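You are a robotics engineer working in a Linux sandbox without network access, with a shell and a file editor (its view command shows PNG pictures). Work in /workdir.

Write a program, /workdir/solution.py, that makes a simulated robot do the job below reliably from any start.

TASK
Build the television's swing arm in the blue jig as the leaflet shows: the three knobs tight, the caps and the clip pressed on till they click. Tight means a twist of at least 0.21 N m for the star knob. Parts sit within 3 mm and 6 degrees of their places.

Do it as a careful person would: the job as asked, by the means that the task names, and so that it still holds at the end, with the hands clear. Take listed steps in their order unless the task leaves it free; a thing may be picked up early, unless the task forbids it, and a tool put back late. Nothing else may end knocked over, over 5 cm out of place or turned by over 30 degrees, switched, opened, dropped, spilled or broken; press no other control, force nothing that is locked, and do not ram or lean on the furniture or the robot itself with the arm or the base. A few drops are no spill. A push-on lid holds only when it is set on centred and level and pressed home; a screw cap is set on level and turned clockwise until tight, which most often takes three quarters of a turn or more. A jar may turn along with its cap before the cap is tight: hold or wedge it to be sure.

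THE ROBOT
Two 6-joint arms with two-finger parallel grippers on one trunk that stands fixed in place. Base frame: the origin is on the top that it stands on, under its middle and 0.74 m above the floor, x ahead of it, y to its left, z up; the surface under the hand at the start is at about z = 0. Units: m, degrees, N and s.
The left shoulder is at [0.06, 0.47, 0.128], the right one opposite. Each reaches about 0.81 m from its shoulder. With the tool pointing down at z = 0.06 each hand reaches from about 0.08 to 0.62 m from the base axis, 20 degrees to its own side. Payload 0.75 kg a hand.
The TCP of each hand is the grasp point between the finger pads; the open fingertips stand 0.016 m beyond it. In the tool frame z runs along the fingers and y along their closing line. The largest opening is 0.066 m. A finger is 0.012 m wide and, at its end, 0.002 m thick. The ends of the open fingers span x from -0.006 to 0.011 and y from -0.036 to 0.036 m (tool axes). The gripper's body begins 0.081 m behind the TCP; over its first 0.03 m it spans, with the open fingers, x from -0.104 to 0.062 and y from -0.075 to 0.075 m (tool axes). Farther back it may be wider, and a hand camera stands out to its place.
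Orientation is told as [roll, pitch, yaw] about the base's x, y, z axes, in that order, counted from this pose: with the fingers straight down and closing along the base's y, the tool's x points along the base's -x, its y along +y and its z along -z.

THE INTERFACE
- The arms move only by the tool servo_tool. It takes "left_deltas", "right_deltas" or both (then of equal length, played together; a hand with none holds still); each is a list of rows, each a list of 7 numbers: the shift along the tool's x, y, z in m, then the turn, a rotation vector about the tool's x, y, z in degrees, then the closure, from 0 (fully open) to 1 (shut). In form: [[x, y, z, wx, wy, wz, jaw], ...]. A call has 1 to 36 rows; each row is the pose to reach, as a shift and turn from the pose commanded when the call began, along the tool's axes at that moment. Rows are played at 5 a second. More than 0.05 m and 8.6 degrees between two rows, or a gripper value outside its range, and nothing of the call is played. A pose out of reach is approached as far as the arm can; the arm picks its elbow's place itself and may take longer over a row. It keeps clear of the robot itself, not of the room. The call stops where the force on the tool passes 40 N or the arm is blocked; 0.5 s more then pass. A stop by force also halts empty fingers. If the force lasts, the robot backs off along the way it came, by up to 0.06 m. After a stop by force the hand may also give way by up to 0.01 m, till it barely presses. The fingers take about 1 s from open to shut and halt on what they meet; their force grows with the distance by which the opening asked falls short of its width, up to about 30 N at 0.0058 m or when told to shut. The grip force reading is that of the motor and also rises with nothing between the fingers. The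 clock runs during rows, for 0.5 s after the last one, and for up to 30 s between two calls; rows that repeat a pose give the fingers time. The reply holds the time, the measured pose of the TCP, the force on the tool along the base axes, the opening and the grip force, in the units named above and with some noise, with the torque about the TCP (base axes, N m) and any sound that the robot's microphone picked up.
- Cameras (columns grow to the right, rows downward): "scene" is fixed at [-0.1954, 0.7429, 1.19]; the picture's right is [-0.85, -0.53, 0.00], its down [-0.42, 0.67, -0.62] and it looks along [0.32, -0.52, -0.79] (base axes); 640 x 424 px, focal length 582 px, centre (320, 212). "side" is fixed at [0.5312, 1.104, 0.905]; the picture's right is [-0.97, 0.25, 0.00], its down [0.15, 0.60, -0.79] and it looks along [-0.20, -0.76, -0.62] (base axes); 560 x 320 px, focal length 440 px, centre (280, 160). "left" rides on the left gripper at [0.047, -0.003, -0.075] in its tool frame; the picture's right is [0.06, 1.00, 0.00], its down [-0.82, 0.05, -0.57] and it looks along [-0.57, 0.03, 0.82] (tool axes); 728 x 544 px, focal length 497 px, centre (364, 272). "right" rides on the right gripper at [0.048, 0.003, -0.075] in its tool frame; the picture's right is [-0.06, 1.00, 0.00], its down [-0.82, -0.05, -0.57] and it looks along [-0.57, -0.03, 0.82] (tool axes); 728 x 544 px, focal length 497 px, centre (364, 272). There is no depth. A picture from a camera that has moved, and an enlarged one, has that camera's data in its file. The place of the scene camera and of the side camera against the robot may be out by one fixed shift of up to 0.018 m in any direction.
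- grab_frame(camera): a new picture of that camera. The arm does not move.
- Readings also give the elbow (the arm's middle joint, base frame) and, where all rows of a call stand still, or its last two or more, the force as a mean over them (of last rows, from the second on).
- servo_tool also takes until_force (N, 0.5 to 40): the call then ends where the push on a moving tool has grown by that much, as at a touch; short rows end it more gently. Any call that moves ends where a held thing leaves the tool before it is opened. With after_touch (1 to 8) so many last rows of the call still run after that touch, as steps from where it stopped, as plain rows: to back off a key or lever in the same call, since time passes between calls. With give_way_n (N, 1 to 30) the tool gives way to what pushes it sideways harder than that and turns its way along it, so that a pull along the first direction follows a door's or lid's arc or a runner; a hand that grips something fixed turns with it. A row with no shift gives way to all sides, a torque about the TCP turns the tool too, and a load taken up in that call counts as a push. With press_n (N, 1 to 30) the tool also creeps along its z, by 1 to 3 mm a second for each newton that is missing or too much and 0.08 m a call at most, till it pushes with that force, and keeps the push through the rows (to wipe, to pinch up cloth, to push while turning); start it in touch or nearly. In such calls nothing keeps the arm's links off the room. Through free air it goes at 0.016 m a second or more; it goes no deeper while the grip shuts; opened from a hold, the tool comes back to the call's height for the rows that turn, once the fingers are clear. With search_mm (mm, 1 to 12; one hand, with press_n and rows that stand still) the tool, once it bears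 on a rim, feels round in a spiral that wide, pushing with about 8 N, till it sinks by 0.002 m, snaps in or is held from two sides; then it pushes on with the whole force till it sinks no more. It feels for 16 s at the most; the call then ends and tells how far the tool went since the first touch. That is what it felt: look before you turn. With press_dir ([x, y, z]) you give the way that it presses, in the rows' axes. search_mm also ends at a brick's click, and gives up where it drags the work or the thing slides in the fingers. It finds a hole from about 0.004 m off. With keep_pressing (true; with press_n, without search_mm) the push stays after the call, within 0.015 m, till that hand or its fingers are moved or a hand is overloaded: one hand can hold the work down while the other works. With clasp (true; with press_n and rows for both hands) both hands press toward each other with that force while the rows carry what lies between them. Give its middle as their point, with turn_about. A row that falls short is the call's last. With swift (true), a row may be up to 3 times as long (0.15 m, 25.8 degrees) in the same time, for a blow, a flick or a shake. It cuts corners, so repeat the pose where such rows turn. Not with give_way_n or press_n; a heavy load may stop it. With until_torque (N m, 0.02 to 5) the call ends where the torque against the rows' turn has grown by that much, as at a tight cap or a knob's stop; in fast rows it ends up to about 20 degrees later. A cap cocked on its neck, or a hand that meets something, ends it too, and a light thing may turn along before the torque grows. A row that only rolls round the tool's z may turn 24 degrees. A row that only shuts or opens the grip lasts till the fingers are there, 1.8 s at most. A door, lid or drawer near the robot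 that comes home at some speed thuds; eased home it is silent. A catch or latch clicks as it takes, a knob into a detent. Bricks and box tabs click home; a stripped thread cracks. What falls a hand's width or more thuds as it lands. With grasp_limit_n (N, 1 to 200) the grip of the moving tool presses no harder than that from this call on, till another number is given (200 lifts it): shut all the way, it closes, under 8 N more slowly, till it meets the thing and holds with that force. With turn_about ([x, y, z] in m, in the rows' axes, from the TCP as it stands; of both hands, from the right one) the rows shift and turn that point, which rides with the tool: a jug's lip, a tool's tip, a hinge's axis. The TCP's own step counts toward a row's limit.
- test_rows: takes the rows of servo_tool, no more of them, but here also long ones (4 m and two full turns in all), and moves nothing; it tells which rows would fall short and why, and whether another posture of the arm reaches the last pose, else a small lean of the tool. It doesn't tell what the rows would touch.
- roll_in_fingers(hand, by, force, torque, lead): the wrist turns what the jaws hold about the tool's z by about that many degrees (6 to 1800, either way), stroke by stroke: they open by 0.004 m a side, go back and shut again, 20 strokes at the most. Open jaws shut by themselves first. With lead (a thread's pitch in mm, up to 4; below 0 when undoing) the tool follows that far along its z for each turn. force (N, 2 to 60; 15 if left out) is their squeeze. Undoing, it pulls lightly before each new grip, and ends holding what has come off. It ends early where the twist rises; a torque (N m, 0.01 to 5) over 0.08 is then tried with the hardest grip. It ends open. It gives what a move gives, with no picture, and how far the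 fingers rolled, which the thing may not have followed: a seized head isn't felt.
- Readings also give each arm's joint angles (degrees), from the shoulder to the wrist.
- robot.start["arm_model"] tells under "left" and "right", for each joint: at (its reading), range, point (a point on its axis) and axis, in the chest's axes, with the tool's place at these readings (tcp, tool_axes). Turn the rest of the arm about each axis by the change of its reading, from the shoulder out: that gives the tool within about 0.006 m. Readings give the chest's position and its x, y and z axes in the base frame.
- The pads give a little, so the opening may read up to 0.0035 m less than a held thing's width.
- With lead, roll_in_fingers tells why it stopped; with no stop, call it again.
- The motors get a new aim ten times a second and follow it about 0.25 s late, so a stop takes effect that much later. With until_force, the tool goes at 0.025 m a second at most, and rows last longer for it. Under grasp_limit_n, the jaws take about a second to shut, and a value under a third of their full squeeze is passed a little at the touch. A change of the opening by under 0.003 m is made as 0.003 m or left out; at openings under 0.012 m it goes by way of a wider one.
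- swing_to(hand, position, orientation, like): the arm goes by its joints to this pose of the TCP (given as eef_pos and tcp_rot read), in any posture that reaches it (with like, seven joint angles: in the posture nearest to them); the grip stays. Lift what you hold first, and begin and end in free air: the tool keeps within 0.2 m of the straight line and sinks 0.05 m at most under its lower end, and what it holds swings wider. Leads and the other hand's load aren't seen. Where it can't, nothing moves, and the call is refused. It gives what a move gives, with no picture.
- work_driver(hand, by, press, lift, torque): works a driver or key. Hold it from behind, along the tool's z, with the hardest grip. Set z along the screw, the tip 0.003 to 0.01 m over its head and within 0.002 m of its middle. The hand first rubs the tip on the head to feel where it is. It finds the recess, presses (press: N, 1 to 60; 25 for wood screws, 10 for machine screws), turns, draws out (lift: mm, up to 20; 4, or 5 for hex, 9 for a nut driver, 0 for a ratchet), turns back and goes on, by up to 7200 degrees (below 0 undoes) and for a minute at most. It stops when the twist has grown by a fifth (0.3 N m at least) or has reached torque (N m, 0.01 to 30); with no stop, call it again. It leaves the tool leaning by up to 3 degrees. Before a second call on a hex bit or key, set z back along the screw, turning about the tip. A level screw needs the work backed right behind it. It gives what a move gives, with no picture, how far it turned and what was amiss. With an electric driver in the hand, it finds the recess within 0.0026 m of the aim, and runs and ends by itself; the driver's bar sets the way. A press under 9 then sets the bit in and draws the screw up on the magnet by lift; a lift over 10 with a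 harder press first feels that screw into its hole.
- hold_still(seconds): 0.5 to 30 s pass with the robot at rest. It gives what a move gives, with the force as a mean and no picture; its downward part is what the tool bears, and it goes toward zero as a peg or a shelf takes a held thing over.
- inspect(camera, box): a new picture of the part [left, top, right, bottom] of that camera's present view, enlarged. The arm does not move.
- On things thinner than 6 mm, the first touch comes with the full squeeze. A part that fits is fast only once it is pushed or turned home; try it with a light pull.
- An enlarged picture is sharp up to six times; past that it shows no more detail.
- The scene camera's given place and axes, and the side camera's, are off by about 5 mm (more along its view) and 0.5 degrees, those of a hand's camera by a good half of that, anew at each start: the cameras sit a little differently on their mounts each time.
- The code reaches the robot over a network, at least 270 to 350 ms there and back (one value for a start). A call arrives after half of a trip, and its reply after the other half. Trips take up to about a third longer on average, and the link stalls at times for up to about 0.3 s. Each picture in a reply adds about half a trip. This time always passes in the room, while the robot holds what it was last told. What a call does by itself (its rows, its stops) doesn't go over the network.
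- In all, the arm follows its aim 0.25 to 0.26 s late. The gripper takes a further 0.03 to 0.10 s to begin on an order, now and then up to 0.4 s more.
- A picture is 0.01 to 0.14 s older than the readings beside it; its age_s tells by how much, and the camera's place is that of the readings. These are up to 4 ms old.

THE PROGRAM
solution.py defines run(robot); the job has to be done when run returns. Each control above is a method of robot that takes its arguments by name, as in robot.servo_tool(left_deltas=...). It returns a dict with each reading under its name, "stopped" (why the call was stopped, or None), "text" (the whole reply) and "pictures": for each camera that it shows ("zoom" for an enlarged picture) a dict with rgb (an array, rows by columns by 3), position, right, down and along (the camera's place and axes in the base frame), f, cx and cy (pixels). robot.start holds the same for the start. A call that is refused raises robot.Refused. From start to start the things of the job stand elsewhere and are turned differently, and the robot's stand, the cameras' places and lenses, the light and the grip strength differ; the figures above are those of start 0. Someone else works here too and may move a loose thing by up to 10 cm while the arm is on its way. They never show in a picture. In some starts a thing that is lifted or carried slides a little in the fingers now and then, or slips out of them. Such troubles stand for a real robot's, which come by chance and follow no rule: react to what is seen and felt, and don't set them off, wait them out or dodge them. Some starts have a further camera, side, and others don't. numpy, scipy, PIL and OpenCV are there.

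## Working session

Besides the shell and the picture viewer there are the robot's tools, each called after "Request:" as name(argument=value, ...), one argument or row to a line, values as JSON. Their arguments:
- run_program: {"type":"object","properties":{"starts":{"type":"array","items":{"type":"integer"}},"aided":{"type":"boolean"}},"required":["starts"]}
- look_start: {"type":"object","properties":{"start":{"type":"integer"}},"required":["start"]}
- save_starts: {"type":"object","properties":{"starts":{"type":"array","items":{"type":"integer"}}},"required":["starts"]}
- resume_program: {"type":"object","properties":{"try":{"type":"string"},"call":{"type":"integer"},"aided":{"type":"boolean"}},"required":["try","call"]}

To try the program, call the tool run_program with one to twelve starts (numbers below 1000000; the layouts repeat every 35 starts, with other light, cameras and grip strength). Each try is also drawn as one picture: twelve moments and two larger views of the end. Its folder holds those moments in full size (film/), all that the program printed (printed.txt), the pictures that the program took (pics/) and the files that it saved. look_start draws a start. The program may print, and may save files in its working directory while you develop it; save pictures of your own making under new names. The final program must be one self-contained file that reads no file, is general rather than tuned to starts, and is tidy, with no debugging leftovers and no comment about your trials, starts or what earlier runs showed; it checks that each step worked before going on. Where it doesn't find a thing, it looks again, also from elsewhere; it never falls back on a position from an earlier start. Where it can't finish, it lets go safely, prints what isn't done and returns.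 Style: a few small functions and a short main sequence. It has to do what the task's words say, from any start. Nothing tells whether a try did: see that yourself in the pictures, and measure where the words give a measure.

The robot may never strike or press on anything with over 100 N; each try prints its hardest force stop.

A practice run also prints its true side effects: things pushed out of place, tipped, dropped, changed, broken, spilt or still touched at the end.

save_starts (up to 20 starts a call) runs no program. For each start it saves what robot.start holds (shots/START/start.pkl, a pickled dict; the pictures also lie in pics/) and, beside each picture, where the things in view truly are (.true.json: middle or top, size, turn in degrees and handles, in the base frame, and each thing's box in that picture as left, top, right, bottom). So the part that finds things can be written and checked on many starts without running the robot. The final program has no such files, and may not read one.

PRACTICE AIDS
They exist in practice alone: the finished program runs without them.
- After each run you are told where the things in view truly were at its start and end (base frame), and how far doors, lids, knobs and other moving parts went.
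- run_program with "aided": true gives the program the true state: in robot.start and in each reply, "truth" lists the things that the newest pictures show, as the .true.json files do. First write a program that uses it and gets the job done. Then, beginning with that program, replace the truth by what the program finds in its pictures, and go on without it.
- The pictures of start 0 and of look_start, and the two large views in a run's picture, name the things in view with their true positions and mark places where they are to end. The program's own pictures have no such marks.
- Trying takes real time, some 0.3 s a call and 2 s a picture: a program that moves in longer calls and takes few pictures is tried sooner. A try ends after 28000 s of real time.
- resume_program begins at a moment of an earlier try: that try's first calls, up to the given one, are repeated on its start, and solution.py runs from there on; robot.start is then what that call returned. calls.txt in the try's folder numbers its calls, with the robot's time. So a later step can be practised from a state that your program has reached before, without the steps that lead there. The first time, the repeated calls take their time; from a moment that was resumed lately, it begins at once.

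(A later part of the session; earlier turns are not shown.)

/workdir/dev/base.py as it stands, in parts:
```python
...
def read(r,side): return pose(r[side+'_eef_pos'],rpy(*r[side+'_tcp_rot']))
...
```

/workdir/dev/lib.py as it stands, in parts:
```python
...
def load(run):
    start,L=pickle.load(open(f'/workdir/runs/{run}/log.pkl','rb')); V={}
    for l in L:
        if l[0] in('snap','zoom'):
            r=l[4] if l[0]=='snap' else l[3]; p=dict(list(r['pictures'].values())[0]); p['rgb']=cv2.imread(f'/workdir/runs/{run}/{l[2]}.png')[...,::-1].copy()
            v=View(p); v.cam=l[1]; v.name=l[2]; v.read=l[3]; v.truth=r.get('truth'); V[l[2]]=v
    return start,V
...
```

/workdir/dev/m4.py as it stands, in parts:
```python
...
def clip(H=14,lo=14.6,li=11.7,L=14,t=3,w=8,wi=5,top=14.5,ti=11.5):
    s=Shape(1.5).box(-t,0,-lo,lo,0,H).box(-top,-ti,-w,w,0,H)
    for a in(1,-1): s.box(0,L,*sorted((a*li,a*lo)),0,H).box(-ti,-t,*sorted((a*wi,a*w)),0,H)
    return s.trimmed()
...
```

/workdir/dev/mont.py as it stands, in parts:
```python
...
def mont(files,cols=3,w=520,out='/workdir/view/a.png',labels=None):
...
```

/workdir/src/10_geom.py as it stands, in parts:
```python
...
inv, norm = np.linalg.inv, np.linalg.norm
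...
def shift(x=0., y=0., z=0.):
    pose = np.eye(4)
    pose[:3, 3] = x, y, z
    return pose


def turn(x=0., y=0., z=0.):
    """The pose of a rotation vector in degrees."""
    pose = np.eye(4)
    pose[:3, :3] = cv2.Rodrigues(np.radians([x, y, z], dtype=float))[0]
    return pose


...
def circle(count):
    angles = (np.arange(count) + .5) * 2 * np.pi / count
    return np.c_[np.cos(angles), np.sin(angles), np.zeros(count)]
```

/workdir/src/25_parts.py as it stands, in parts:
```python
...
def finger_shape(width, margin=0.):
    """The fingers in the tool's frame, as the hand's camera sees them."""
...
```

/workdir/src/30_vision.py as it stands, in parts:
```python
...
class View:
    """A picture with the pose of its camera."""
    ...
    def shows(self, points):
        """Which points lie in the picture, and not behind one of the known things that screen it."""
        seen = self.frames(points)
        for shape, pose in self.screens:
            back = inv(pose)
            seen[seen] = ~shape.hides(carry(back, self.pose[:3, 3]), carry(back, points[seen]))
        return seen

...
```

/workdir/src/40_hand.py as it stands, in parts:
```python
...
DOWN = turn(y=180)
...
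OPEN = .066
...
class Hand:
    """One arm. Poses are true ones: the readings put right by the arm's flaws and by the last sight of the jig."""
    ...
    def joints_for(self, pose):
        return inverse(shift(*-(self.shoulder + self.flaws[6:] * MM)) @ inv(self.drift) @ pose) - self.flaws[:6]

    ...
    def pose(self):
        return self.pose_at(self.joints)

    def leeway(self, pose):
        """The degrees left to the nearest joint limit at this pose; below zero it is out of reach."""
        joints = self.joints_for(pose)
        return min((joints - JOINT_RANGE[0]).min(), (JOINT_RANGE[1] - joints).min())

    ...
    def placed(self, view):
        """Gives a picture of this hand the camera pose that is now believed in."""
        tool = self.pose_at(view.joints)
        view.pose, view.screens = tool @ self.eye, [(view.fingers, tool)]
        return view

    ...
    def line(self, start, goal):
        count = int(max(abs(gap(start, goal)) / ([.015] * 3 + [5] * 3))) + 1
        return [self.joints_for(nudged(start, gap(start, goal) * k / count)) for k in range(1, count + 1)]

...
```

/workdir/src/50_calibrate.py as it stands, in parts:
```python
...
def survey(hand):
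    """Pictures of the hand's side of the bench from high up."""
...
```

```bash
cd /workdir && cat src/30_vision.py src/40_hand.py src/50_calibrate.py dev/t_survey.py dev/lib.py dev/build.sh
```

```text
# ---------------------------------------------------------------- pictures

class View:
    """A picture with the pose of its camera."""

    def __init__(self, picture):
        self.rgb, self.f = picture["rgb"], picture["f"]
        self.centre = np.array([picture["cx"], picture["cy"]]) - .5
        self.pose = shift(*picture["position"])
        axes = np.c_[picture["right"], picture["down"], picture["along"]]
        self.pose[:3, :3] = Rotation.from_matrix(axes).as_matrix()
        self.tone = np.log(cv2.GaussianBlur(self.rgb.astype(np.float32), (0, 0), .8) + 30)
        self.screens = []

    def project(self, points):
        local = carry(inv(self.pose), points)
        return self.centre + self.f * local[..., :2] / np.maximum(local[..., 2:], 1e-4)

    def ground(self, pixels, height=0.):
        """Where the rays through the pixels meet a level plane."""
        flat = (np.asarray(pixels) - self.centre) / self.f
        rays = flat @ self.pose[:3, :2].T + self.pose[:3, 2]
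        return self.pose[:3, 3] + rays * (height - self.pose[2, 3]) / np.minimum(rays[..., 2:], -1e-3)

    def frames(self, points, margin=3):
        pixels = self.project(points)
        return ((pixels > margin) & (pixels < np.array(self.rgb.shape[1::-1]) - 1 - margin)).all(-1)

    def shows(self, points):
        """Which points lie in the picture, and not behind one of the known things that screen it."""
        seen = self.frames(points)
        for shape, pose in self.screens:
            back = inv(pose)
            seen[seen] = ~shape.hides(carry(back, self.pose[:3, 3]), carry(back, points[seen]))
        return seen

    def lines(self, shape, pose):
        """The shape's lines that show in the picture, in its own frame."""
        eye = carry(inv(pose), self.pose[:3, 3])
        points, tangents = shape.outline(eye)
        seen = self.shows(carry(pose, points))
        seen[seen] = ~shape.hides(eye, points[seen])
        return points[seen], tangents[seen]

    def trace(self, lines, pose):
        """The lines' pixels and the directions across them."""
        points, tangents = lines
        pixels = self.project(carry(pose, points))
        ahead = unit(self.project(carry(pose, points + 1e-4 * tangents)) - pixels)
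        return pixels, ahead[:, ::-1] * (1, -1)

    def contrast(self, pixels, normals, reach):
        """The edge strength across each line, from -reach to reach pixels."""
        spots = pixels[:, None] + np.arange(-reach - 1, reach + 2)[:, None] * normals[:, None]
        ahead = (normals[:, ::-1] * (1, -1))[:, None]
        tones = sum(cv2.remap(self.tone, (spots + k * ahead).astype(np.float32), None, cv2.INTER_LINEAR,
                              borderMode=cv2.BORDER_REPLICATE) for k in (-1.5, 0, 1.5))
        return norm(tones[:, 2:] - tones[:, :-2], axis=2) / 6

    def nearest_edges(self, pixels, normals, spread):
        """For each line the offset to the likeliest edge, and a weight for it."""
        reach = int(2.5 * spread) + 2
        profile = self.contrast(pixels, normals, reach)
        before, peak, after = profile[:, :-2], profile[:, 1:-1], profile[:, 2:]
        offsets = np.arange(1 - reach, reach) + (before - after) / (2 * np.minimum(before + after - 2 * peak, -1e-6))
        strength = peak ** 2 / (peak ** 2 + .035 ** 2) * (.8 + .2 * np.minimum(peak / .2, 1))
        weights = strength * np.exp(-.5 * (offsets / spread) ** 2) * ((peak >= before) & (peak > after))
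        best = np.arange(len(pixels)), weights.argmax(1)
        return np.clip(offsets[best], -reach, reach), weights[best]

    def best_slide(self, pixels, normals, reach):
        """The shift in pixels that lays the lines on edges best, and how well it does so."""
        if not hasattr(self, "ridges"):
            small = cv2.resize(self.tone, None, fx=.5, fy=.5, interpolation=cv2.INTER_AREA)
            dx, dy = (cv2.Scharr(small, -1, *order) / 32 for order in ((1, 0), (0, 1)))
            total = (dx ** 2 + dy ** 2).sum(2)
            shares = [((dx * c + dy * s) ** 2).sum(2) / (total + 1e-9) for c, s, _ in circle(16)[:8]]
            self.ridges = [np.pad(share ** 3 * total / (total + .07 ** 2), 120) for share in shares]
        reach = min(int(reach / 2), 119)
        kinds = (np.arctan2(normals[:, 1], normals[:, 0]) % np.pi / np.pi * 8).astype(int) % 8
        every = len(pixels) // 250 + 1
        corners = np.round((pixels[::every] - .5) / 2).astype(int) + 120 - reach
        score = sum(self.ridges[k][v:v + 2 * reach + 1, u:u + 2 * reach + 1]
                    for k, (u, v) in zip(kinds[::every], corners)) / len(corners)
        _, best, _, spot = cv2.minMaxLoc(score)
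        return 2. * (np.array(spot) - reach), best


def slide(view, shape, pose, reach):
    """The pose moved level, by up to about reach, to where the shape's lines meet edges best; with a score."""
    lines = view.lines(shape, pose)
    if len(lines[0]) < 8:
        return pose, 0.
    middle = carry(pose, lines[0].mean(0))
    step, score = view.best_slide(*view.trace(lines, pose), reach * view.f / norm(middle - view.pose[:3, 3]))
    return shift(*(view.ground(view.project(middle) + step, middle[2]) - middle)) @ pose, score


def fit(views, shape, guess, slack, spreads=(4, 3, 2, 1.5, 1, 1), start=None):
    """Lays the shape's lines on the edges in the views. The slack tells how far the guess may be off, as six
    shifts (mm) and turns (degrees) along the shape's axes. Gives the pose and the share of lines that were met."""
    pose = guess if start is None else start
    scale = np.array(slack) * ([MM] * 3 + [np.pi / 180] * 3)
    score = 0.
    for round_, spread in enumerate(spreads):
        if round_ % 3 == 0:
            sights = [(view, view.lines(shape, pose)) for view in views]
            sights = [sight for sight in sights if len(sight[1][0]) >= 8]
        if not sights:
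            return pose, 0.
        terms = [edge_terms(view, lines, pose, spread) for view, lines in sights]
        slopes, offsets, weights = (np.concatenate(column) for column in zip(*terms))
        slopes, score = slopes * scale, weights.mean()
        strayed = gap(np.eye(4), inv(guess) @ pose) / MM ** np.array([1, 1, 1, 0, 0, 0]) / slack
        trust = weights * min(1., 150 / len(weights)) / spread
        step = np.linalg.solve(slopes.T * trust @ slopes + np.eye(6), slopes.T * trust @ offsets - strayed) * scale
        pose = pose @ shift(*step[:3]) @ turn(*np.degrees(step[3:]))
    return pose, score


def edge_terms(view, lines, pose, spread):
    """How each line moves with the pose, how far it lies from its edge, and that edge's weight."""
    pixels, normals = view.trace(lines, pose)
    relative = inv(view.pose) @ pose
    local = carry(relative, lines[0])
    pull = np.c_[normals, -(normals * local[:, :2]).sum(1) / local[:, 2]] * view.f / local[:, 2:] @ relative[:3, :3]
    return np.c_[pull, np.cross(lines[0], pull)], *view.nearest_edges(pixels, normals, spread)


# ---------------------------------------------------------------- the arms

DOWN = turn(y=180)
TIP = at(4, 0, 15.5)
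OPEN = .066
UPPER_ARM, FOREARM, WRIST = (.05955, .3), .3, .1997
JOINT_RANGE = np.array([[-140, -75, 24, -165, 12, -170], [140, 66, 160, 165, 122, 170]])
TRAIL = np.array([[.2, 1.2, .3, .2, .75, .15], [-.2, -.1, -.4, -.2, .2, -.15]])  # turning back, turning on
JOINT_STEP = np.array([5., 3.5, 5., 8., 8., 8.])


def forward(joints):
    """The tool's pose from the shoulder."""
    waist, shoulder, elbow, roll, bend, twist = joints
    return (turn(z=waist) @ turn(y=shoulder) @ shift(UPPER_ARM[0], 0, UPPER_ARM[1]) @ turn(y=elbow - 90)
            @ shift(FOREARM) @ turn(x=roll) @ turn(y=bend) @ turn(x=twist) @ shift(WRIST) @ turn(y=90))


def inverse(pose):
    """The joint angles for a tool pose from the shoulder; out of reach, the elbow comes out straight."""
    wrist = pose[:3, 3] - WRIST * pose[:3, 2]
    upper, crank, span = np.hypot(*UPPER_ARM), np.arctan2(*UPPER_ARM), norm(wrist)
    spread = np.arccos(np.clip([(upper ** 2 + span ** 2 - FOREARM ** 2) / (2 * upper * span),
                                (upper ** 2 + FOREARM ** 2 - span ** 2) / (2 * upper * FOREARM)], -1, 1))
    waist, shoulder, elbow = np.degrees([np.arctan2(wrist[1], wrist[0]),
                                         np.arctan2(norm(wrist[:2]), wrist[2]) - spread[0] - crank,
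                                         np.pi - spread[1] + crank])
    rest = turn(y=90 - shoulder - elbow) @ turn(z=-waist) @ pose
    return np.r_[waist, shoulder, elbow, np.degrees([np.arctan2(rest[1, 2], -rest[2, 2]),
                                                     np.arccos(np.clip(rest[0, 2], -1, 1)),
                                                     np.arctan2(rest[0, 1], -rest[0, 0])])]


class Hand:
    """One arm. Poses are true ones: the readings put right by the arm's flaws and by the last sight of the jig."""

    def __init__(self, robot, side):
        self.robot, self.side = robot, side
        self.shoulder = np.add(robot.start["chest position"], robot.start["arm_model"][side]["point"][1])
        self.flaws, self.drift = np.zeros(9), np.eye(4)
        self.part = self.held = None
        self.opening = OPEN
        self.note(robot.start)
        self.aim = self.joints - (0, 0, 0, 0, .4, 0)
        picture = robot.grab_frame(camera=side)["pictures"][side]
        self.eye = self.mount = inv(shift(*self.shoulder) @ forward(self.joints)) @ View(picture).pose

    def note(self, reply):
        pose = shift(*(reply[self.side + "_eef_pos"] - self.shoulder))
        pose[:3, :3] = Rotation.from_euler("xyz", reply[self.side + "_tcp_rot"], degrees=True).as_matrix()
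        self.joints, self.width = inverse(pose @ DOWN), reply[self.side + "_width"]
        self.force = np.array(reply[self.side + "_ft_force"])
        return reply

    def pose_at(self, joints):
        return self.drift @ shift(*(self.shoulder + self.flaws[6:] * MM)) @ forward(joints + self.flaws[:6])

    def joints_for(self, pose):
        return inverse(shift(*-(self.shoulder + self.flaws[6:] * MM)) @ inv(self.drift) @ pose) - self.flaws[:6]

    @property
    def pose(self):
        return self.pose_at(self.joints)

    def leeway(self, pose):
        """The degrees left to the nearest joint limit at this pose; below zero it is out of reach."""
        joints = self.joints_for(pose)
        return min((joints - JOINT_RANGE[0]).min(), (JOINT_RANGE[1] - joints).min())

    def look(self):
        view = View(self.robot.grab_frame(camera=self.side)["pictures"][self.side])
        view.joints = self.joints = inverse(shift(*-self.shoulder) @ view.pose @ inv(self.mount))
        view.fingers = finger_shape(self.width, .8)
        return self.placed(view)

    def placed(self, view):
        """Gives a picture of this hand the camera pose that is now believed in."""
        tool = self.pose_at(view.joints)
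        view.pose, view.screens = tool @ self.eye, [(view.fingers, tool)]
        return view

    def play(self, aims, **options):
        """One call of servo_tool through these joint angles."""
        back = inv(forward(self.aim))
        rows = [[*gap(np.eye(4), back @ forward(aim)).tolist(), float(1 - self.opening / OPEN)] for aim in aims]
        reply = self.note(self.robot.servo_tool(**{self.side + "_deltas": rows}, **options))
        self.aim = self.joints if reply["stopped"] else aims[-1]
        return reply

    def line(self, start, goal):
        count = int(max(abs(gap(start, goal)) / ([.015] * 3 + [5] * 3))) + 1
        return [self.joints_for(nudged(start, gap(start, goal) * k / count)) for k in range(1, count + 1)]

    def rows_along(self, route, pace):
        """Aims that lead through the route's joint angles, easing in and out, and ahead of the joints' friction."""
        route = np.array([self.joints, *route])
        leads = [self.aim - self.joints]
        for step in np.diff(route, axis=0):
            share = np.minimum(abs(step) / .3, 1)
            leads.append(leads[-1] * (1 - share) - share * np.where(step > 0, TRAIL[1], TRAIL[0]))
        aims = route + leads
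        poses = [forward(aim) for aim in aims]
        steps = np.array([gap(a, b) for a, b in zip(poses, poses[1:])])
        cost = np.c_[abs(np.diff(aims, axis=0)) / JOINT_STEP, norm(steps[:, :3], axis=1) / .042,
                     norm(steps[:, 3:], axis=1) / 7.8].max(1) + 1e-6
        ease = np.arange(int(cost.sum() / pace + min(2.9, 1 + cost.sum() / pace))) + 1
        speeds = np.minimum(np.minimum(ease, ease[::-1]), 2.5)
        marks = np.cumsum(speeds) / speeds.sum() * cost.sum()
        return np.array([np.interp(marks, np.r_[0, np.cumsum(cost)], column) for column in aims.T]).T, leads[-1]

    def follow(self, route, pace=1., free=True):
        """Goes through the route; tells whether no stop came. A free move also shows where the aim truly lies."""
        aims, lead = self.rows_along(route, pace)
        for first in range(0, len(aims), 21):
            if self.play(aims[first:first + 21])["stopped"]:
                return False
        if free:
            driven = np.isclose(-lead, TRAIL, atol=.02).any(0) & (np.ptp(aims, axis=0) > 1.5)
            within = np.clip(self.aim, self.joints - TRAIL[0] - .3, self.joints - TRAIL[1] + .3)
            self.aim = np.where(driven, self.joints + lead, within)
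        return True

    def glide(self, goal, pace=.5, free=True):
        """Goes straight to the pose."""
        if self.leeway(goal) < -4:
            raise Trouble(f"the {self.side} hand does not reach")
        return self.follow(self.line(self.pose, goal), pace, free)

    def trim(self, goal, point, within, tries=8):
        """Brings a point of the tool over its place at the goal, by the wrist, whose joints stick least."""
        for _ in range(tries):
            error = gap(self.pose @ point, goal @ point) / ([MM] * 3 + [1] * 3)
            if norm(error[:2]) < within and abs(error[5]) < 2 * within:
                break
            if norm(error[:2]) > 3:
                self.glide(goal)
                continue
            slopes = np.array([gap(self.pose @ point, self.pose_at(self.joints + step) @ point)
                               for step in np.eye(6)[3:]]).T[[0, 1, 5]] / [[MM], [MM], [1]]
            step = np.r_[0, 0, 0, np.linalg.solve(slopes.T @ slopes + .05 * np.eye(3), slopes.T @ error[[0, 1, 5]])]
            self.play([self.aim + step + np.clip(step, -.04, .04)])

    def set_jaws(self, opening, **options):
        self.opening = min(max(opening, 0.), OPEN)
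        self.play([self.aim], **options)
        return self.width


# ---------------------------------------------------------------- getting to know the arms

SURVEY = [(.30, -28, 0, 0), (.33, 30, 0, 0), (.27, 55, 75, 0), (.36, 15, 160, 0), (.33, -35, -140, 0),
          (.27, -75, 0, 0), (.36, -55, 0, 0), (.46, -72, 0, 0), (.46, -62, 60, 0), (.47, -42, -50, 0)]


def survey(hand):
    """Pictures of the hand's side of the bench from high up."""
    side, views = np.sign(hand.shoulder[1]), []
    for reach, bearing, twist, lean in SURVEY:
        goal = (shift(*hand.shoulder[:2], .26) @ turn(z=side * bearing) @ shift(reach) @ turn(z=side * twist)
                @ turn(y=lean) @ DOWN)
        for pace in (1, .5, .3):
            if hand.follow(np.linspace(hand.joints, hand.joints_for(goal), 13)[1:], pace):
                break
        views.append(hand.look())
    return views


def find_eye(hand, views):
    """Sets the camera's place on the hand by the open fingers, which stand out in the mean of the views."""
    mean = copy.copy(views[0])
    mean.tone, mean.pose, mean.screens = np.mean([view.tone for view in views], 0), hand.mount, []
    fingers = finger_shape(OPEN)
    fits = [fit([mean], fingers, np.eye(4), (4, 4, 4, .3, .3, .3), (14, 10, 8, 6, 4, 3, 2, 1), at(x, y, z))
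            for x in (-2, 2) for y in (-2, 2) for z in (-4, 0, 4)]
    hand.eye = inv(max(fits, key=second)[0]) @ hand.mount


def run(robot):
    import pickle
    hands=[Hand(robot,s) for s in('left','right')]; out={}
    for h in hands: h.follow(np.linspace(h.joints,h.joints_for(shift(.36,h.shoulder[1],.26)@DOWN),13)[1:],.7)
    for h in hands:
        vs=survey(h); h.follow(np.linspace(h.joints,h.joints_for(shift(.36,h.shoulder[1],.26)@DOWN),13)[1:],.7)
        out[h.side]=dict(mount=h.mount,views=[(cv2.imencode('.png',v.rgb)[1],v.joints) for v in vs])
    pickle.dump((out,robot.start['truth']),open('survey.pkl','wb'))
import glob, pickle, json, sys, os, time
sys.path.insert(0,'/workdir/dev')
for f in sorted(glob.glob('/workdir/src/*.py')): exec(compile(open(f).read(),f,'exec'))
from mont import mont
np.set_printoptions(suppress=True,linewidth=200,precision=4)
def load(run):
    start,L=pickle.load(open(f'/workdir/runs/{run}/log.pkl','rb')); V={}
    for l in L:
        if l[0] in('snap','zoom'):
            r=l[4] if l[0]=='snap' else l[3]; p=dict(list(r['pictures'].values())[0]); p['rgb']=cv2.imread(f'/workdir/runs/{run}/{l[2]}.png')[...,::-1].copy()
            v=View(p); v.cam=l[1]; v.name=l[2]; v.read=l[3]; v.truth=r.get('truth'); V[l[2]]=v
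    return start,V
def draw(view,items,crop=True,size=None,pad=15):
    pts=[view.trace(view.lines(s,T),T)[0] for s,T in items]; allp=np.concatenate(pts); H,W=view.rgb.shape[:2]
    x0,y0,w,h=0,0,W,H
    if crop and len(allp):
        c=(allp.min(0)+allp.max(0))/2; e=(allp.max(0)-allp.min(0))+2*pad; w=max(e[0],e[1]*4/3); h=w*3/4; x0,y0=c[0]-w/2,c[1]-h/2
    k=(size or 728)/w
    im=cv2.warpAffine(np.ascontiguousarray(view.rgb[...,::-1]),np.array([[k,0,-x0*k],[0,k,-y0*k]]),(int(w*k+.5),int(h*k+.5)),flags=cv2.INTER_CUBIC)
    im=(255*(im/255.)**.7).astype(np.uint8)
    for p,col in zip(pts,[(0,255,0),(255,0,255),(255,255,0),(0,255,255)]*9):
        for u,v in p: cv2.circle(im,(int((u-x0)*k*16),int((v-y0)*k*16)),10,col,-1,cv2.LINE_AA,4)
    return im
def refine(make,par,free,obs,rounds=(3,2,1.5,1,1)):
    """obs: list of [view,pose,slack]; joint fit of shape parameters and per-view poses"""
    from scipy.spatial import cKDTree
    par=dict(par); p0=dict(par); prior=[o[1].copy() for o in obs]; n=len(free)
    for sp in rounds:
        cache={}
        N=n+6*len(obs); A=np.eye(N); b=np.zeros(N); A[:n,:n]/=4; b[:n]=-np.array([par[k]-p0[k] for k in free])/4; sc=[]
        for i,(v,T,sl) in enumerate(obs):
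            kw=getattr(v,'kw',{})
            if str(kw) not in cache: cache[str(kw)]=make(**{**par,**kw}),[make(**{**par,**kw,k:par[k]+.05}) for k in free]
            S,Sd=cache[str(kw)]; ln=v.lines(S,T)
            if len(ln[0])<8: sc.append(0); continue
            J,off,w=edge_terms(v,ln,T,sp); scale=np.array(sl)*([MM]*3+[np.pi/180]*3); Jp=np.zeros((len(off),n)); sc.append(w.mean())
            for j,D in enumerate(Sd):
                P,t=D.outline(carry(inv(T),v.pose[:3,3])); _,idx=cKDTree(np.c_[P,t*.01]).query(np.c_[ln[0],ln[1]*.01])
                d=P[idx]-ln[0]; tm=unit(t[idx]+ln[1]); d-=tm*(d*tm).sum(1,keepdims=True); d[norm(d,axis=1)>.4*MM]=0
                Jp[:,j]=(J[:,:3]*d).sum(1)/.05
            Jf=np.c_[Jp,J*scale]; ix=np.r_[:n,n+6*i:n+6*i+6]
            A[np.ix_(ix,ix)]+=Jf.T*w@Jf; b[ix]+=Jf.T*w@off
            b[ix[n:]]-=gap(np.eye(4),inv(prior[i])@T)/MM**np.array([1,1,1,0,0,0])/sl
        x=np.linalg.solve(A,b)
        for j,k in enumerate(free): par[k]+=x[j]
        for i,o in enumerate(obs):
            s=x[n+6*i:n+6*i+6]*o[2]; o[1]=o[1]@shift(*s[:3]*MM)@turn(*s[3:])
    print({k:round(float(par[k]),2) for k in free},np.round(sc[:12],2))
    return par

import inspect
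def defaults(f): return {k:p.default for k,p in inspect.signature(f).parameters.items()}
DOWN_=turn(y=180)
def tool_of(r,side):
    T=shift(*r[side+'_eef_pos']); T[:3,:3]=Rotation.from_euler('xyz',r[side+'_tcp_rot'],degrees=True).as_matrix(); return T@DOWN_
def g6(a,b): return gap(a,b)*[1e3,1e3,1e3,1,1,1]
#!/bin/bash
# build.sh [extra files...]  -> solution.py
cd /workdir && cat src/*.py "$@" > solution.py && python3 -c "import ast;ast.parse(open('solution.py').read())"
```

```bash
cd /workdir && cat dev/mont.py dev/e1.py && ls runs shots | head -80 && ls runs/010_start16 && cat shots/16/pics/000_scene.true.json | head -c 1500
```

```text
import sys, cv2, numpy as np
def mont(files,cols=3,w=520,out='/workdir/view/a.png',labels=None):
    ims=[]
    for n,f in enumerate(files):
        im=cv2.imread(f) if isinstance(f,str) else f
        im=cv2.resize(im,(w,int(w*im.shape[0]/im.shape[1])),interpolation=cv2.INTER_AREA if w<im.shape[1] else cv2.INTER_CUBIC)
        t=labels[n] if labels else (f.split('/')[-1][:-4] if isinstance(f,str) else '')
        cv2.putText(im,str(t),(4,16),0,0.5,(0,0,255),1); ims.append(im)
    h=max(i.shape[0] for i in ims)
    ims=[np.pad(i,((0,h-i.shape[0]),(0,0),(0,0))) for i in ims]
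    while len(ims)%cols: ims.append(ims[0]*0)
    cv2.imwrite(out,np.vstack([np.hstack(ims[k:k+cols]) for k in range(0,len(ims),cols)]))
if __name__=='__main__': mont(sys.argv[3:],int(sys.argv[1]),int(sys.argv[2]))
from lib import *
import base
NM={'long arm':('long arm',-70),'short arm':('short arm',-55),'swivel head':('swivel head',-20.5),'flanged bush':('bush',0),'nylon washer':('nylon washer',0),'steel washer':('steel washer',0),'star knob':('knob',0)}
def truth_things(truth):
    return [(NM[t['name']][0],at(t['centre'][0]*1e3,t['centre'][1]*1e3,t['foot_top_z'][0]*1e3,t['yaw'])@at(NM[t['name']][1])) for t in truth if t['name'] in NM]
out={}
for runs,J,Lf in((['007_start7','008_start7'],at(288.2,205.5,0,-90),at(505,59,0,1)),(['007_start3'],at(338,60,0,-84),at(560,-100,0,0))):
  world=None
  for run in runs:
    start,V=load(run)
    if world is None:
        world=Shape()
        for n,T in truth_things(start['truth']): world.join(SHAPES[n],T)
        Z={c:[v for k,v in V.items() if k.startswith('z_'+c)] for c in('scene','side')}
        for c,vs in Z.items():
            P,_=slide(vs[4],world,np.eye(4),.04); P,sc=fit(vs,world,P,(9,9,9,.5,.5,.5),(8,6,4,3,2,1,1)); print(c,sc)
            for v in vs: v.pose=inv(P)@v.pose
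        zs=Z['scene']+Z['side']
        for n,T,v in(('jig',J,Z['scene'][2]),('leaflet',Lf,Z['scene'][3])):
            T=max((slide(v,SHAPES[n],T@at(yaw=y),.06) for y in range(-8,9)),key=lambda x:x[1])[0]
            T,sc=fit(zs,SHAPES[n],T,(9,9,.1,.01,.01,3) if n=='jig' else(9,9,2,.01,2,3),(12,8,6,4,3,2,1,1)); print(n,g6(np.eye(4),T),sc)
            if sc>.4: world.join(SHAPES[n],T)
    F=finger_shape(.066); FM=finger_shape(.066,.7)
    for side in('left','right'):
        vs=[v for k,v in V.items() if v.cam==side and k[0]!='f']
        if run[2]=='7':
            import copy
            v=copy.copy(vs[0]); v.tone=np.mean([x.tone for x in vs],0); v.pose=inv(tool_of(v.read,side))@v.pose
            P,sc=max((fit([v],F,np.eye(4),(4,4,4,.3,.3,.3),(14,10,8,6,4,3,2,1),start=at(x,y,z)) for x in(-2,2) for y in(-2,2) for z in(-3,3)),key=lambda x:x[1]); X=inv(v.pose)@P; print('eye',g6(np.eye(4),P),sc)
            out[runs[0],side]=dict(X=X,P=P,rows=[])
        o=out[runs[0],side]
        for v in vs:
            tool=v.pose@o['X']; v.screens=[(FM,tool)]; v0=v.pose.copy(); rd=tool@inv(o['P'])
            c=v.ground((364,200)); Wd=Shape().join(world,shift(*-c)); best=[]
            for y in(-3,0,3):
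                T=shift(*c)@at(yaw=y); ln=v.lines(Wd,T)
                if len(ln[0])<100: continue
                st,sc=v.best_slide(*v.trace(ln,T),70); T2=v.pose@turn(-np.degrees(st[1]/v.f),np.degrees(st[0]/v.f))@inv(v.pose)@T
                best.append(fit([v],Wd,T2,(15,15,15,3,3,3),(12,10,8,6,5,4,3,2,1)))
            if not best: continue
            T,sc=max(best,key=lambda x:x[1]); true=shift(*c)@inv(T)@tool
            o['rows'].append((v.name,sc,rd,true,v.read)); del v.ridges
    del V
pickle.dump(out,open('err.pkl','wb'))
for k,o in out.items(): print(k,np.round(sorted(r[1] for r in o['rows']),2)[::4])
runs:
002_start9
005_start3
006_start3
007_start3
007_start7
008_start7
009_start7
010_start16
010_start26

shots:
0
1
10
11
12
13
14
15
16
17
18
19
2
20
21
22
23
24
25
26
27
28
29
3
30
31
32
33
34
35
4
44
5
6
7
8
9
calls.txt
film
film.png
pics
printed.txt
solution.py
survey.pkl
{"time_s": 0.0, "things": [{"name": "nylon washer", "centre": [0.272, -0.35, 0.02], "size": [0.032, 0.032, 0.004], "yaw": 92.0, "tilt": 0, "foot_top_z": [0.018, 0.022], "box": [356, 155, 368, 163]}, {"name": "flanged bush", "centre": [0.634, -0.376, 0.012], "size": [0.028, 0.028, 0.023], "yaw": 40.0, "tilt": 0, "foot_top_z": [0.0, 0.023], "box": [251, 122, 260, 132]}, {"name": "long arm", "centre": [0.128, 0.175, 0.035], "size": [0.174, 0.034, 0.07], "yaw": 167.0, "tilt": 0, "foot_top_z": [0.0, 0.071], "box": [324, 302, 336, 318]}, {"name": "steel washer", "centre": [0.336, -0.348, 0.02], "size": [0.03, 0.03, 0.004], "yaw": 92.0, "tilt": 0, "foot_top_z": [0.018, 0.022], "box": [336, 150, 346, 158]}, {"name": "nylon washer", "centre": [0.274, -0.414, 0.02], "size": [0.032, 0.032, 0.004], "yaw": 92.0, "tilt": 0, "foot_top_z": [0.018, 0.022], "box": [363, 142, 374, 150]}, {"name": "flanged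 bush", "centre": [0.498, -0.306, 0.012], "size": [0.028, 0.028, 0.023], "yaw": -111.0, "tilt": 0, "foot_top_z": [0.0, 0.023], "box": [281, 146, 290, 157]}, {"name": "short arm", "centre": [0.349, 0.38, 0.035], "size": [0.144, 0.034, 0.07], "yaw": -48.0, "tilt": 0, "foot_top_z": [0.0, 0.071], "box": [194, 318, 221, 388]}, {"name": "steel washer", "centre": [0.338, -0.412, 0.02], "size": [0.03, 0.03, 0.004], "yaw": 92.0, "tilt": 0, "foot_top_z": [0.018, 0.022], "box": [344, 138, 354, 145]}, {"name": "nylon washer", "centre": [0.276, -0.478, 0.02], "size": [0.032, 0.032, 0.004], "yaw": 92.0, "til
```

```bash
cd /workdir && cat > dev/v1.py <<'E'
from lib import *
out,truth=pickle.load(open('/workdir/runs/010_start16/survey.pkl','rb'))
ims=[]
for s in out:
    for png,j in out[s]['views']: ims.append(cv2.imdecode(png,1)[...,::-1].copy())
mont(ims,5,364)
E
cd dev && python3 v1.py; cat ../runs/010_start16/calls.txt | tail -5
```

```text
46 99.0 s servo_tool
47 99.2 s grab_frame
48 103.4 s servo_tool
49 103.7 s grab_frame
50 108.7 s servo_tool
```

View /workdir/view/a.png

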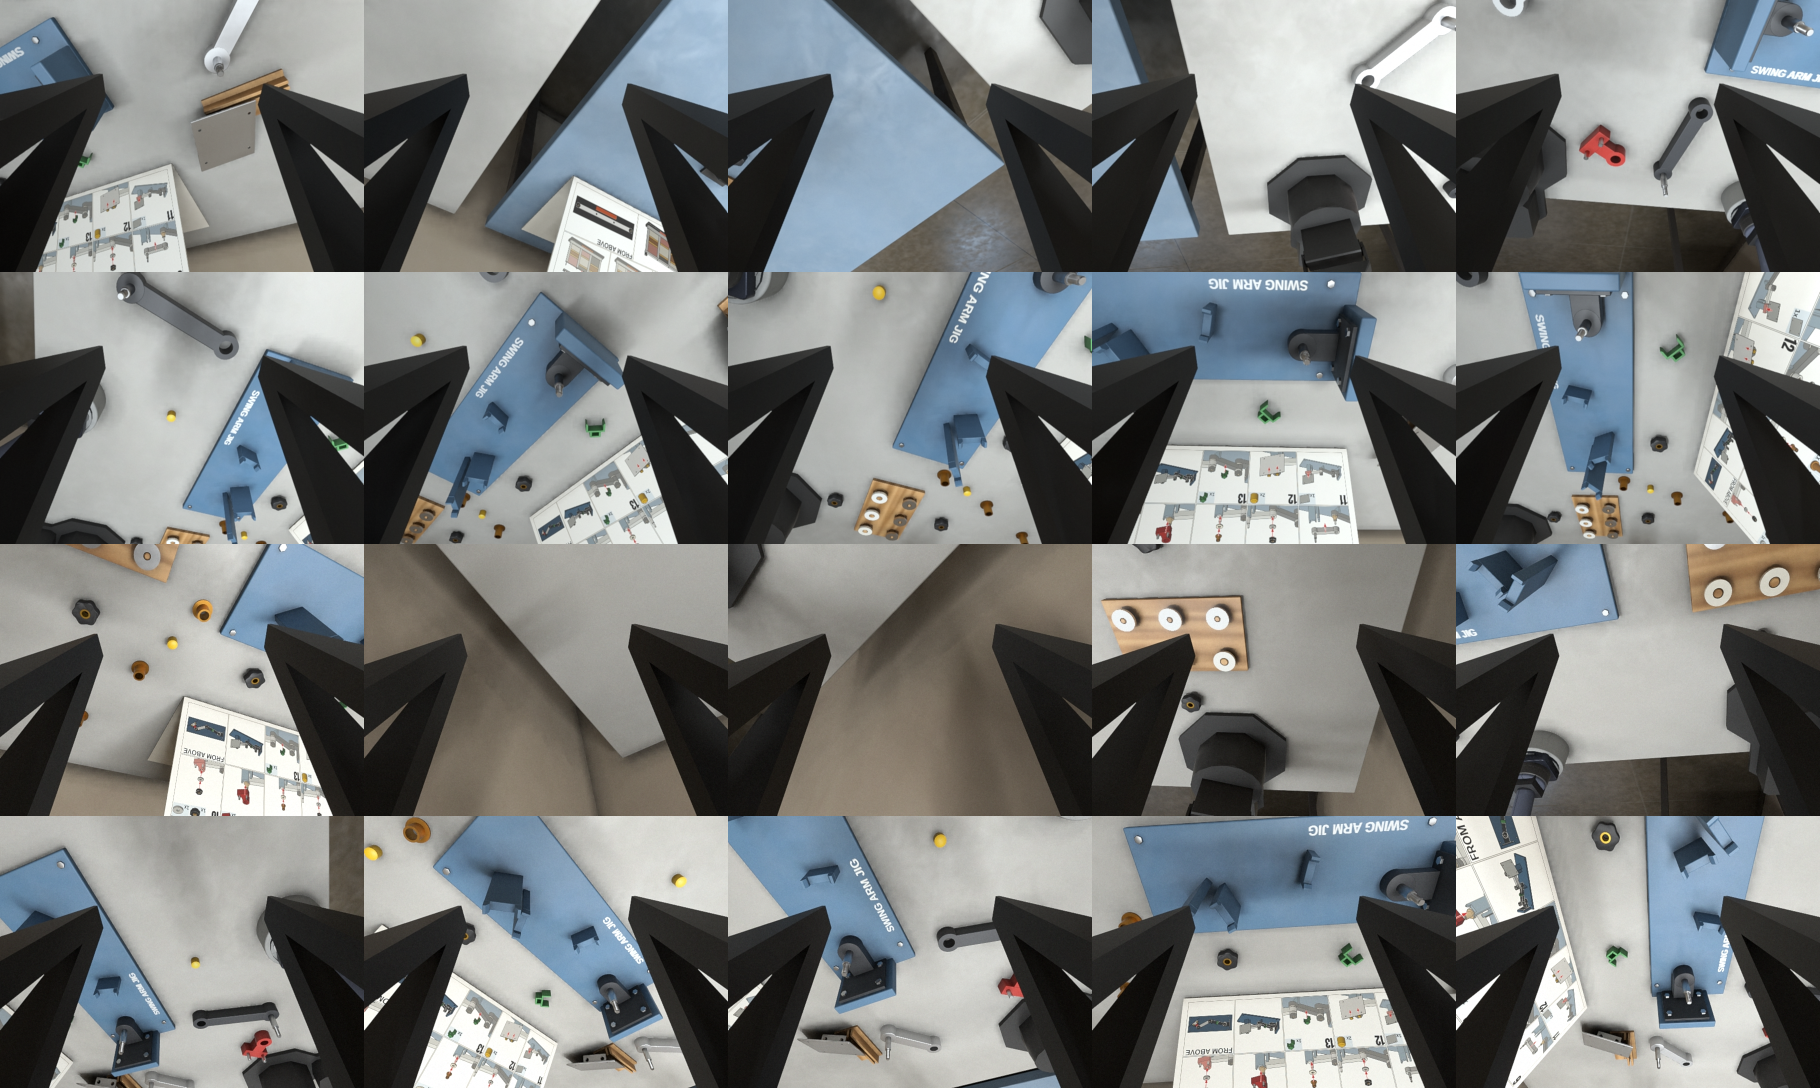

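```bash
cd /workdir && cat > dev/v2.py <<'E'
from lib import *
im=np.full((900,1800,3),255,np.uint8)
def P(x,y): return int(900-y*1000),int(800-x*1000)
col={'nylon washer':(200,200,0),'steel washer':(200,200,0),'flanged bush':(0,140,255),'star knob':(0,0,0),'long arm':(90,90,90),'short arm':(180,180,180),'swivel head':(0,0,255)}
names=set()
for k in range(35):
    seen={}
    for f in glob.glob(f'/workdir/shots/{k}/pics/*.true.json'):
        for t in json.load(open(f))['things']: seen[t['name'],tuple(t['centre'])]=t
    for t in seen.values():
        names.add(t['name']); cv2.circle(im,P(*t['centre'][:2]),6,col.get(t['name'],(255,0,255)),-1)
        if t['name'] not in col or abs(t['centre'][1])>.55 or t['centre'][0]>.58 or t['centre'][0]<.12: cv2.putText(im,str(k),P(*t['centre'][:2]),0,.6,(0,100,0),1)
for y in(.47,-.47):
    for r in(100,600): cv2.circle(im,P(.06,y),r,(0,200,0),1)
for v in np.arange(-.8,.81,.1): cv2.line(im,P(-.1,v),P(.8,v),(220,220,220)); cv2.line(im,P(v,-.9),P(v,.9),(220,220,220)); cv2.putText(im,'%.1f'%v,P(-.08,v),0,.5,0); cv2.putText(im,'%.1f'%v,P(v,.89),0,.5,0)
print(names); cv2.imwrite('/workdir/view/a.png',cv2.resize(im,None,fx=.75,fy=.75,interpolation=cv2.INTER_AREA))
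E
cd dev && python3 v2.py
```

```text
{'flanged bush', 'television plate', 'star knob', 'short arm', 'long arm', 'steel washer', 'nylon washer', 'swivel head'}
```

View /workdir/view/a.png

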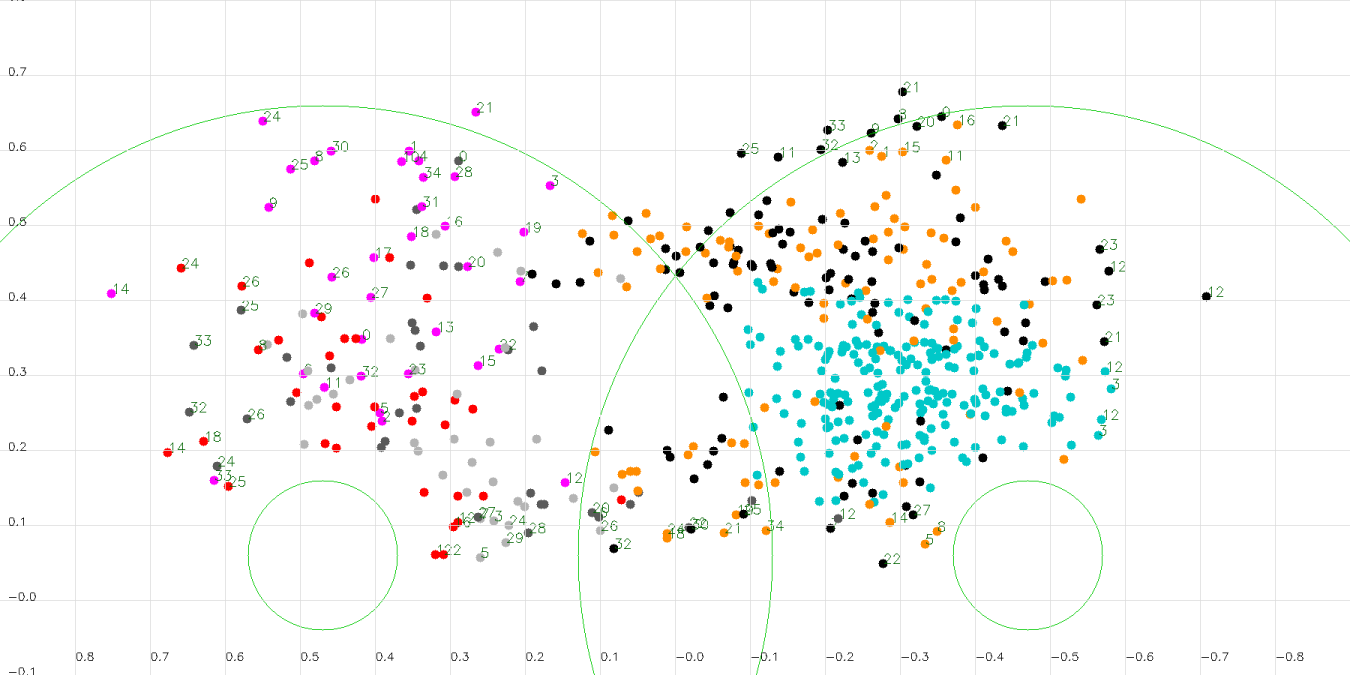

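```bash
cd /workdir && python3 - <<'E'
import re
s=open('src/30_vision.py').read()
s=s.replace('''        self.tone = np.log(cv2.GaussianBlur(self.rgb.astype(np.float32), (0, 0), .8) + 30)
        self.screens = []
''','''        self.screens = []

    @functools.lru_cache(5)
    def tone(self):
        return np.log(cv2.GaussianBlur(self.rgb.astype(np.float32), (0, 0), .8) + 30)

    @functools.lru_cache(2)
    def ridges(self):
        """Padded half-size maps of the edges that run in each of eight directions."""
        small = cv2.resize(self.tone(), None, fx=.5, fy=.5, interpolation=cv2.INTER_AREA)
        dx, dy = (cv2.Scharr(small, -1, *order) / 32 for order in ((1, 0), (0, 1)))
        total = (dx ** 2 + dy ** 2).sum(2)
        shares = [((dx * c + dy * s) ** 2).sum(2) / (total + 1e-9) for c, s, _ in circle(16)[:8].tolist()]
        return [np.pad(share ** 3 * total / (total + .07 ** 2), 120) for share in shares]
''')
a=s.index('        if not hasattr(self, "ridges")'); b=s.index('        reach = min(int(reach / 2), 119)')
s=s[:a]+s[b:]
s=s.replace('reach = min(int(reach / 2), 119)','reach, ridges = min(int(reach / 2), 119), self.ridges()').replace('self.ridges[k]','ridges[k]').replace('cv2.remap(self.tone,','cv2.remap(self.tone(),')
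open('src/30_vision.py','w').write(s)
s=open('src/10_geom.py').read().replace('import copy\n','import copy\nimport functools\nimport itertools\n')
open('src/10_geom.py','w').write(s)
s=open('src/50_calibrate.py').read().replace("mean.tone, mean.pose, mean.screens = np.mean([view.tone for view in views], 0), hand.mount, []",
"mean.rgb = np.exp(sum(np.log(view.rgb + np.float32(30)) for view in views) / len(views)) - 30\n    mean.pose, mean.screens = hand.mount, []")
open('src/50_calibrate.py','w').write(s)
E
cat >> dev/lib.py <<'E'
def load_survey(run):
    out,truth=pickle.load(open(f'/workdir/runs/{run}/survey.pkl','rb')); hands=[]; views={}
    for side,o in out.items():
        h=Hand.__new__(Hand); h.side=side; h.shoulder=o.get('shoulder',np.array([.06,.47 if side=='left' else -.47,.128])); h.flaws=np.zeros(9); h.drift=np.eye(4); h.eye=h.mount=o['mount']; h.part=None; h.width=OPEN
        vs=[]
        for png,j in o['views']:
            v=View(dict(rgb=cv2.imdecode(png,1),f=o.get('f',497),cx=364,cy=272,position=(0,0,0),right=(1,0,0),down=(0,1,0),along=(0,0,1)))
            v.joints=j; v.fingers=finger_shape(OPEN,.8); v.hand=h; vs.append(h.placed(v))
        h.joints=j; hands.append(h); views[h]=vs
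    return hands,views,truth
E
cat > dev/v3.py <<'E'
from lib import *
for k in range(35):
    s=pickle.load(open(f'/workdir/shots/{k}/start.pkl','rb'))
    print(k,[ (round(s['pictures'][c]['f']),np.median(s['pictures'][c]['rgb'][:150].reshape(-1,3),0).astype(int).tolist()) for c in('left','right')],np.round(s['left_eef_pos'],2),np.round(s['right_eef_pos'],2),np.add(s["chest position"], s["arm_model"]['left']["point"][1]).round(3))
E
cd dev; python3 v3.py
```

```text
0 [(497, [93, 114, 134]), (497, [145, 146, 141])] [0.29 0.03 0.26] [ 0.41 -0.42  0.26] [0.06  0.47  0.128]
1 [(497, [74, 90, 106]), (497, [136, 128, 128])] [0.28 0.07 0.29] [ 0.27 -0.23  0.32] [0.06  0.47  0.128]
2 [(497, [79, 99, 113]), (497, [115, 111, 103])] [0.35 0.08 0.26] [ 0.32 -0.16  0.26] [0.06  0.47  0.128]
3 [(497, [172, 172, 168]), (497, [100, 115, 123])] [0.3  0.47 0.33] [ 0.28 -0.31  0.35] [0.06  0.47  0.128]
4 [(497, [74, 90, 102]), (497, [114, 119, 116])] [0.33 0.13 0.26] [ 0.32 -0.15  0.26] [0.06  0.47  0.128]
5 [(497, [165, 154, 146]), (497, [131, 119, 110])] [0.4  0.47 0.26] [ 0.31 -0.35  0.26] [0.06  0.47  0.128]
6 [(497, [167, 164, 156]), (497, [129, 128, 117])] [0.3  0.47 0.32] [ 0.3  -0.29  0.32] [0.06  0.47  0.128]
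7 [(497, [170, 156, 136]), (497, [134, 125, 109])] [0.3  0.47 0.31] [ 0.35 -0.4   0.31] [0.06  0.47  0.128]
8 [(497, [85, 98, 110]), (497, [121, 112, 113])] [0.32 0.15 0.26] [ 0.32 -0.16  0.26] [0.06  0.47  0.128]
9 [(497, [99, 114, 131]), (497, [129, 113, 106])] [0.29 0.04 0.26] [ 0.35 -0.23  0.26] [0.06  0.47  0.128]
10 [(497, [107, 129, 149]), (497, [146, 142, 140])] [0.28 0.08 0.3 ] [ 0.31 -0.17  0.26] [0.06  0.47  0.128]
11 [(497, [92, 106, 116]), (497, [97, 91, 97])] [0.34 0.11 0.26] [ 0.31 -0.17  0.31] [0.06  0.47  0.128]
12 [(497, [132, 121, 104]), (497, [122, 110, 107])] [0.3  0.47 0.33] [ 0.25 -0.34  0.37] [0.06  0.47  0.128]
13 [(497, [101, 110, 118]), (497, [109, 109, 103])] [0.34 0.1  0.26] [ 0.28 -0.21  0.29] [0.06  0.47  0.128]
14 [(497, [155, 153, 150]), (497, [133, 138, 129])] [0.36 0.32 0.29] [ 0.29 -0.03  0.26] [0.06  0.47  0.128]
15 [(497, [89, 105, 112]), (497, [100, 121, 128])] [0.34 0.1  0.26] [ 0.31 -0.17  0.26] [0.06  0.47  0.128]
16 [(497, [181, 184, 181]), (497, [153, 150, 149])] [0.3  0.47 0.33] [ 0.29 -0.35  0.34] [0.06  0.47  0.128]
17 [(497, [91, 113, 129]), (497, [114, 114, 110])] [0.31 0.17 0.26] [ 0.33 -0.12  0.26] [0.06  0.47  0.128]
18 [(497, [62, 70, 72]), (497, [107, 93, 80])] [0.32 0.16 0.26] [ 0.35 -0.08  0.26] [0.06  0.47  0.128]
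19 [(497, [114, 135, 151]), (497, [155, 135, 124])] [0.29 0.03 0.26] [ 0.27 -0.23  0.32] [0.06  0.47  0.128]
20 [(497, [78, 90, 98]), (497, [129, 115, 102])] [0.29 0.04 0.26] [ 0.28 -0.31  0.3 ] [0.06  0.47  0.128]
21 [(497, [77, 89, 101]), (497, [109, 123, 132])] [0.29 0.03 0.26] [ 0.38 -0.28  0.26] [0.06  0.47  0.128]
22 [(497, [158, 138, 113]), (497, [137, 131, 121])] [0.4  0.47 0.29] [ 0.29 -0.3   0.3 ] [0.06  0.47  0.128]
23 [(497, [182, 172, 153]), (497, [163, 159, 148])] [0.3  0.47 0.33] [ 0.28 -0.42  0.38] [0.06  0.47  0.128]
24 [(497, [165, 157, 154]), (497, [134, 136, 126])] [0.37 0.27 0.26] [ 0.35 -0.06  0.26] [0.06  0.47  0.128]
25 [(497, [89, 109, 123]), (497, [146, 132, 128])] [0.3  0.19 0.26] [ 0.35 -0.07  0.26] [0.06  0.47  0.128]
26 [(497, [110, 126, 131]), (497, [131, 129, 123])] [0.32 0.14 0.26] [ 0.33 -0.12  0.26] [0.06  0.47  0.128]
27 [(497, [162, 153, 138]), (497, [136, 125, 113])] [0.4  0.47 0.26] [ 0.41 -0.43  0.26] [0.06  0.47  0.128]
28 [(497, [102, 117, 126]), (497, [128, 126, 123])] [0.34 0.09 0.26] [ 0.31 -0.17  0.26] [0.06  0.47  0.128]
29 [(497, [71, 84, 98]), (497, [109, 106, 106])] [0.29 0.04 0.26] [ 0.28 -0.22  0.3 ] [0.06  0.47  0.128]
30 [(497, [76, 83, 88]), (497, [113, 105, 95])] [0.33 0.12 0.26] [ 0.31 -0.17  0.26] [0.06  0.47  0.128]
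31 [(497, [115, 135, 144]), (497, [143, 133, 118])] [0.29 0.04 0.26] [ 0.28 -0.22  0.3 ] [0.06  0.47  0.128]
32 [(497, [78, 99, 116]), (497, [130, 118, 118])] [0.29 0.2  0.26] [ 0.34 -0.09  0.26] [0.06  0.47  0.128]
33 [(497, [85, 93, 98]), (497, [98, 89, 80])] [0.3  0.19 0.26] [ 0.35 -0.06  0.26] [0.06  0.47  0.128]
34 [(497, [108, 119, 120]), (497, [137, 131, 115])] [0.35 0.06 0.26] [ 0.29 -0.21  0.3 ] [0.06  0.47  0.128]
```

```bash
cd /workdir && cat > dev/v4.py <<'E'
from lib import *
hands,views,truth=load_survey('010_start16'); h=hands[0]; v=views[h][0]
G=np.array([(x,y,0) for x in np.arange(.04,.70,.02) for y in np.arange(-.04,.79,.02) if .13<np.hypot(x-.06,y-.47)<.72 and not(x>.56 and y<.1) and not (y>.6 and x>.56)])
C=[]
for r in(.22,.3,.38,.46):
  for b in range(-90,31,15):
    for t in range(-150,151,30):
        T=shift(.06,.47,.26)@turn(z=b)@shift(r)@turn(z=t)@DOWN
        if T[1,3]>.58 or not .1<T[0,3]<.47 or np.hypot(*T[:2,3])<.24 or h.leeway(T)<5: continue
        v.joints=h.joints_for(T); h.placed(v)
        ok=np.all([v.shows(G+d) for d in circle(4)*.03],0); d=norm(G-v.pose[:3,3],axis=1)
        C.append(((r,b,t),ok*np.clip((.62-d)/.17,0,1)))
M=np.array([c[1] for c in C]); print(M.shape,(M.max(0)>.5).mean())
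def val(ix):
    s=np.sort(M[ix],0); return (np.minimum(s[-1]*1.3,1)+.25*s[-2]).mean()
rng=np.random.default_rng(0)
for n in(9,11):
  best=(0,None)
  for rep in range(3):
    ix=list(rng.choice(len(C),n))
    for it in range(4):
        for k in range(n): ix[k]=max(range(len(C)),key=lambda i:val(ix[:k]+[i]+ix[k+1:]))
    best=max(best,(val(ix),ix))
  ix=best[1]; print(n,best[0],(M[ix].max(0)>.5).mean(),sorted((C[i][0] for i in ix),key=lambda c:c[2]))
E
cd dev; time python3 v4.py
```

```text
(253, 1203) 1.0
9 1.1143483093435058 0.9792186201163757 [(0.3, -30, -120), (0.22, -45, -60), (0.38, -60, 30), (0.46, -45, 60), (0.3, -45, 60), (0.38, -15, 60), (0.38, 0, 90), (0.3, -30, 120), (0.3, 15, 120)]
11 1.1670024442654396 0.9875311720698254 [(0.46, -45, -120), (0.22, 0, -120), (0.38, -15, -60), (0.22, -45, -60), (0.3, -15, 0), (0.46, -60, 60), (0.38, -15, 60), (0.38, 0, 90), (0.22, 15, 90), (0.3, 15, 120), (0.3, -45, 120)]
real	0m5.245s
user	0m5.351s
sys	0m0.096s
```

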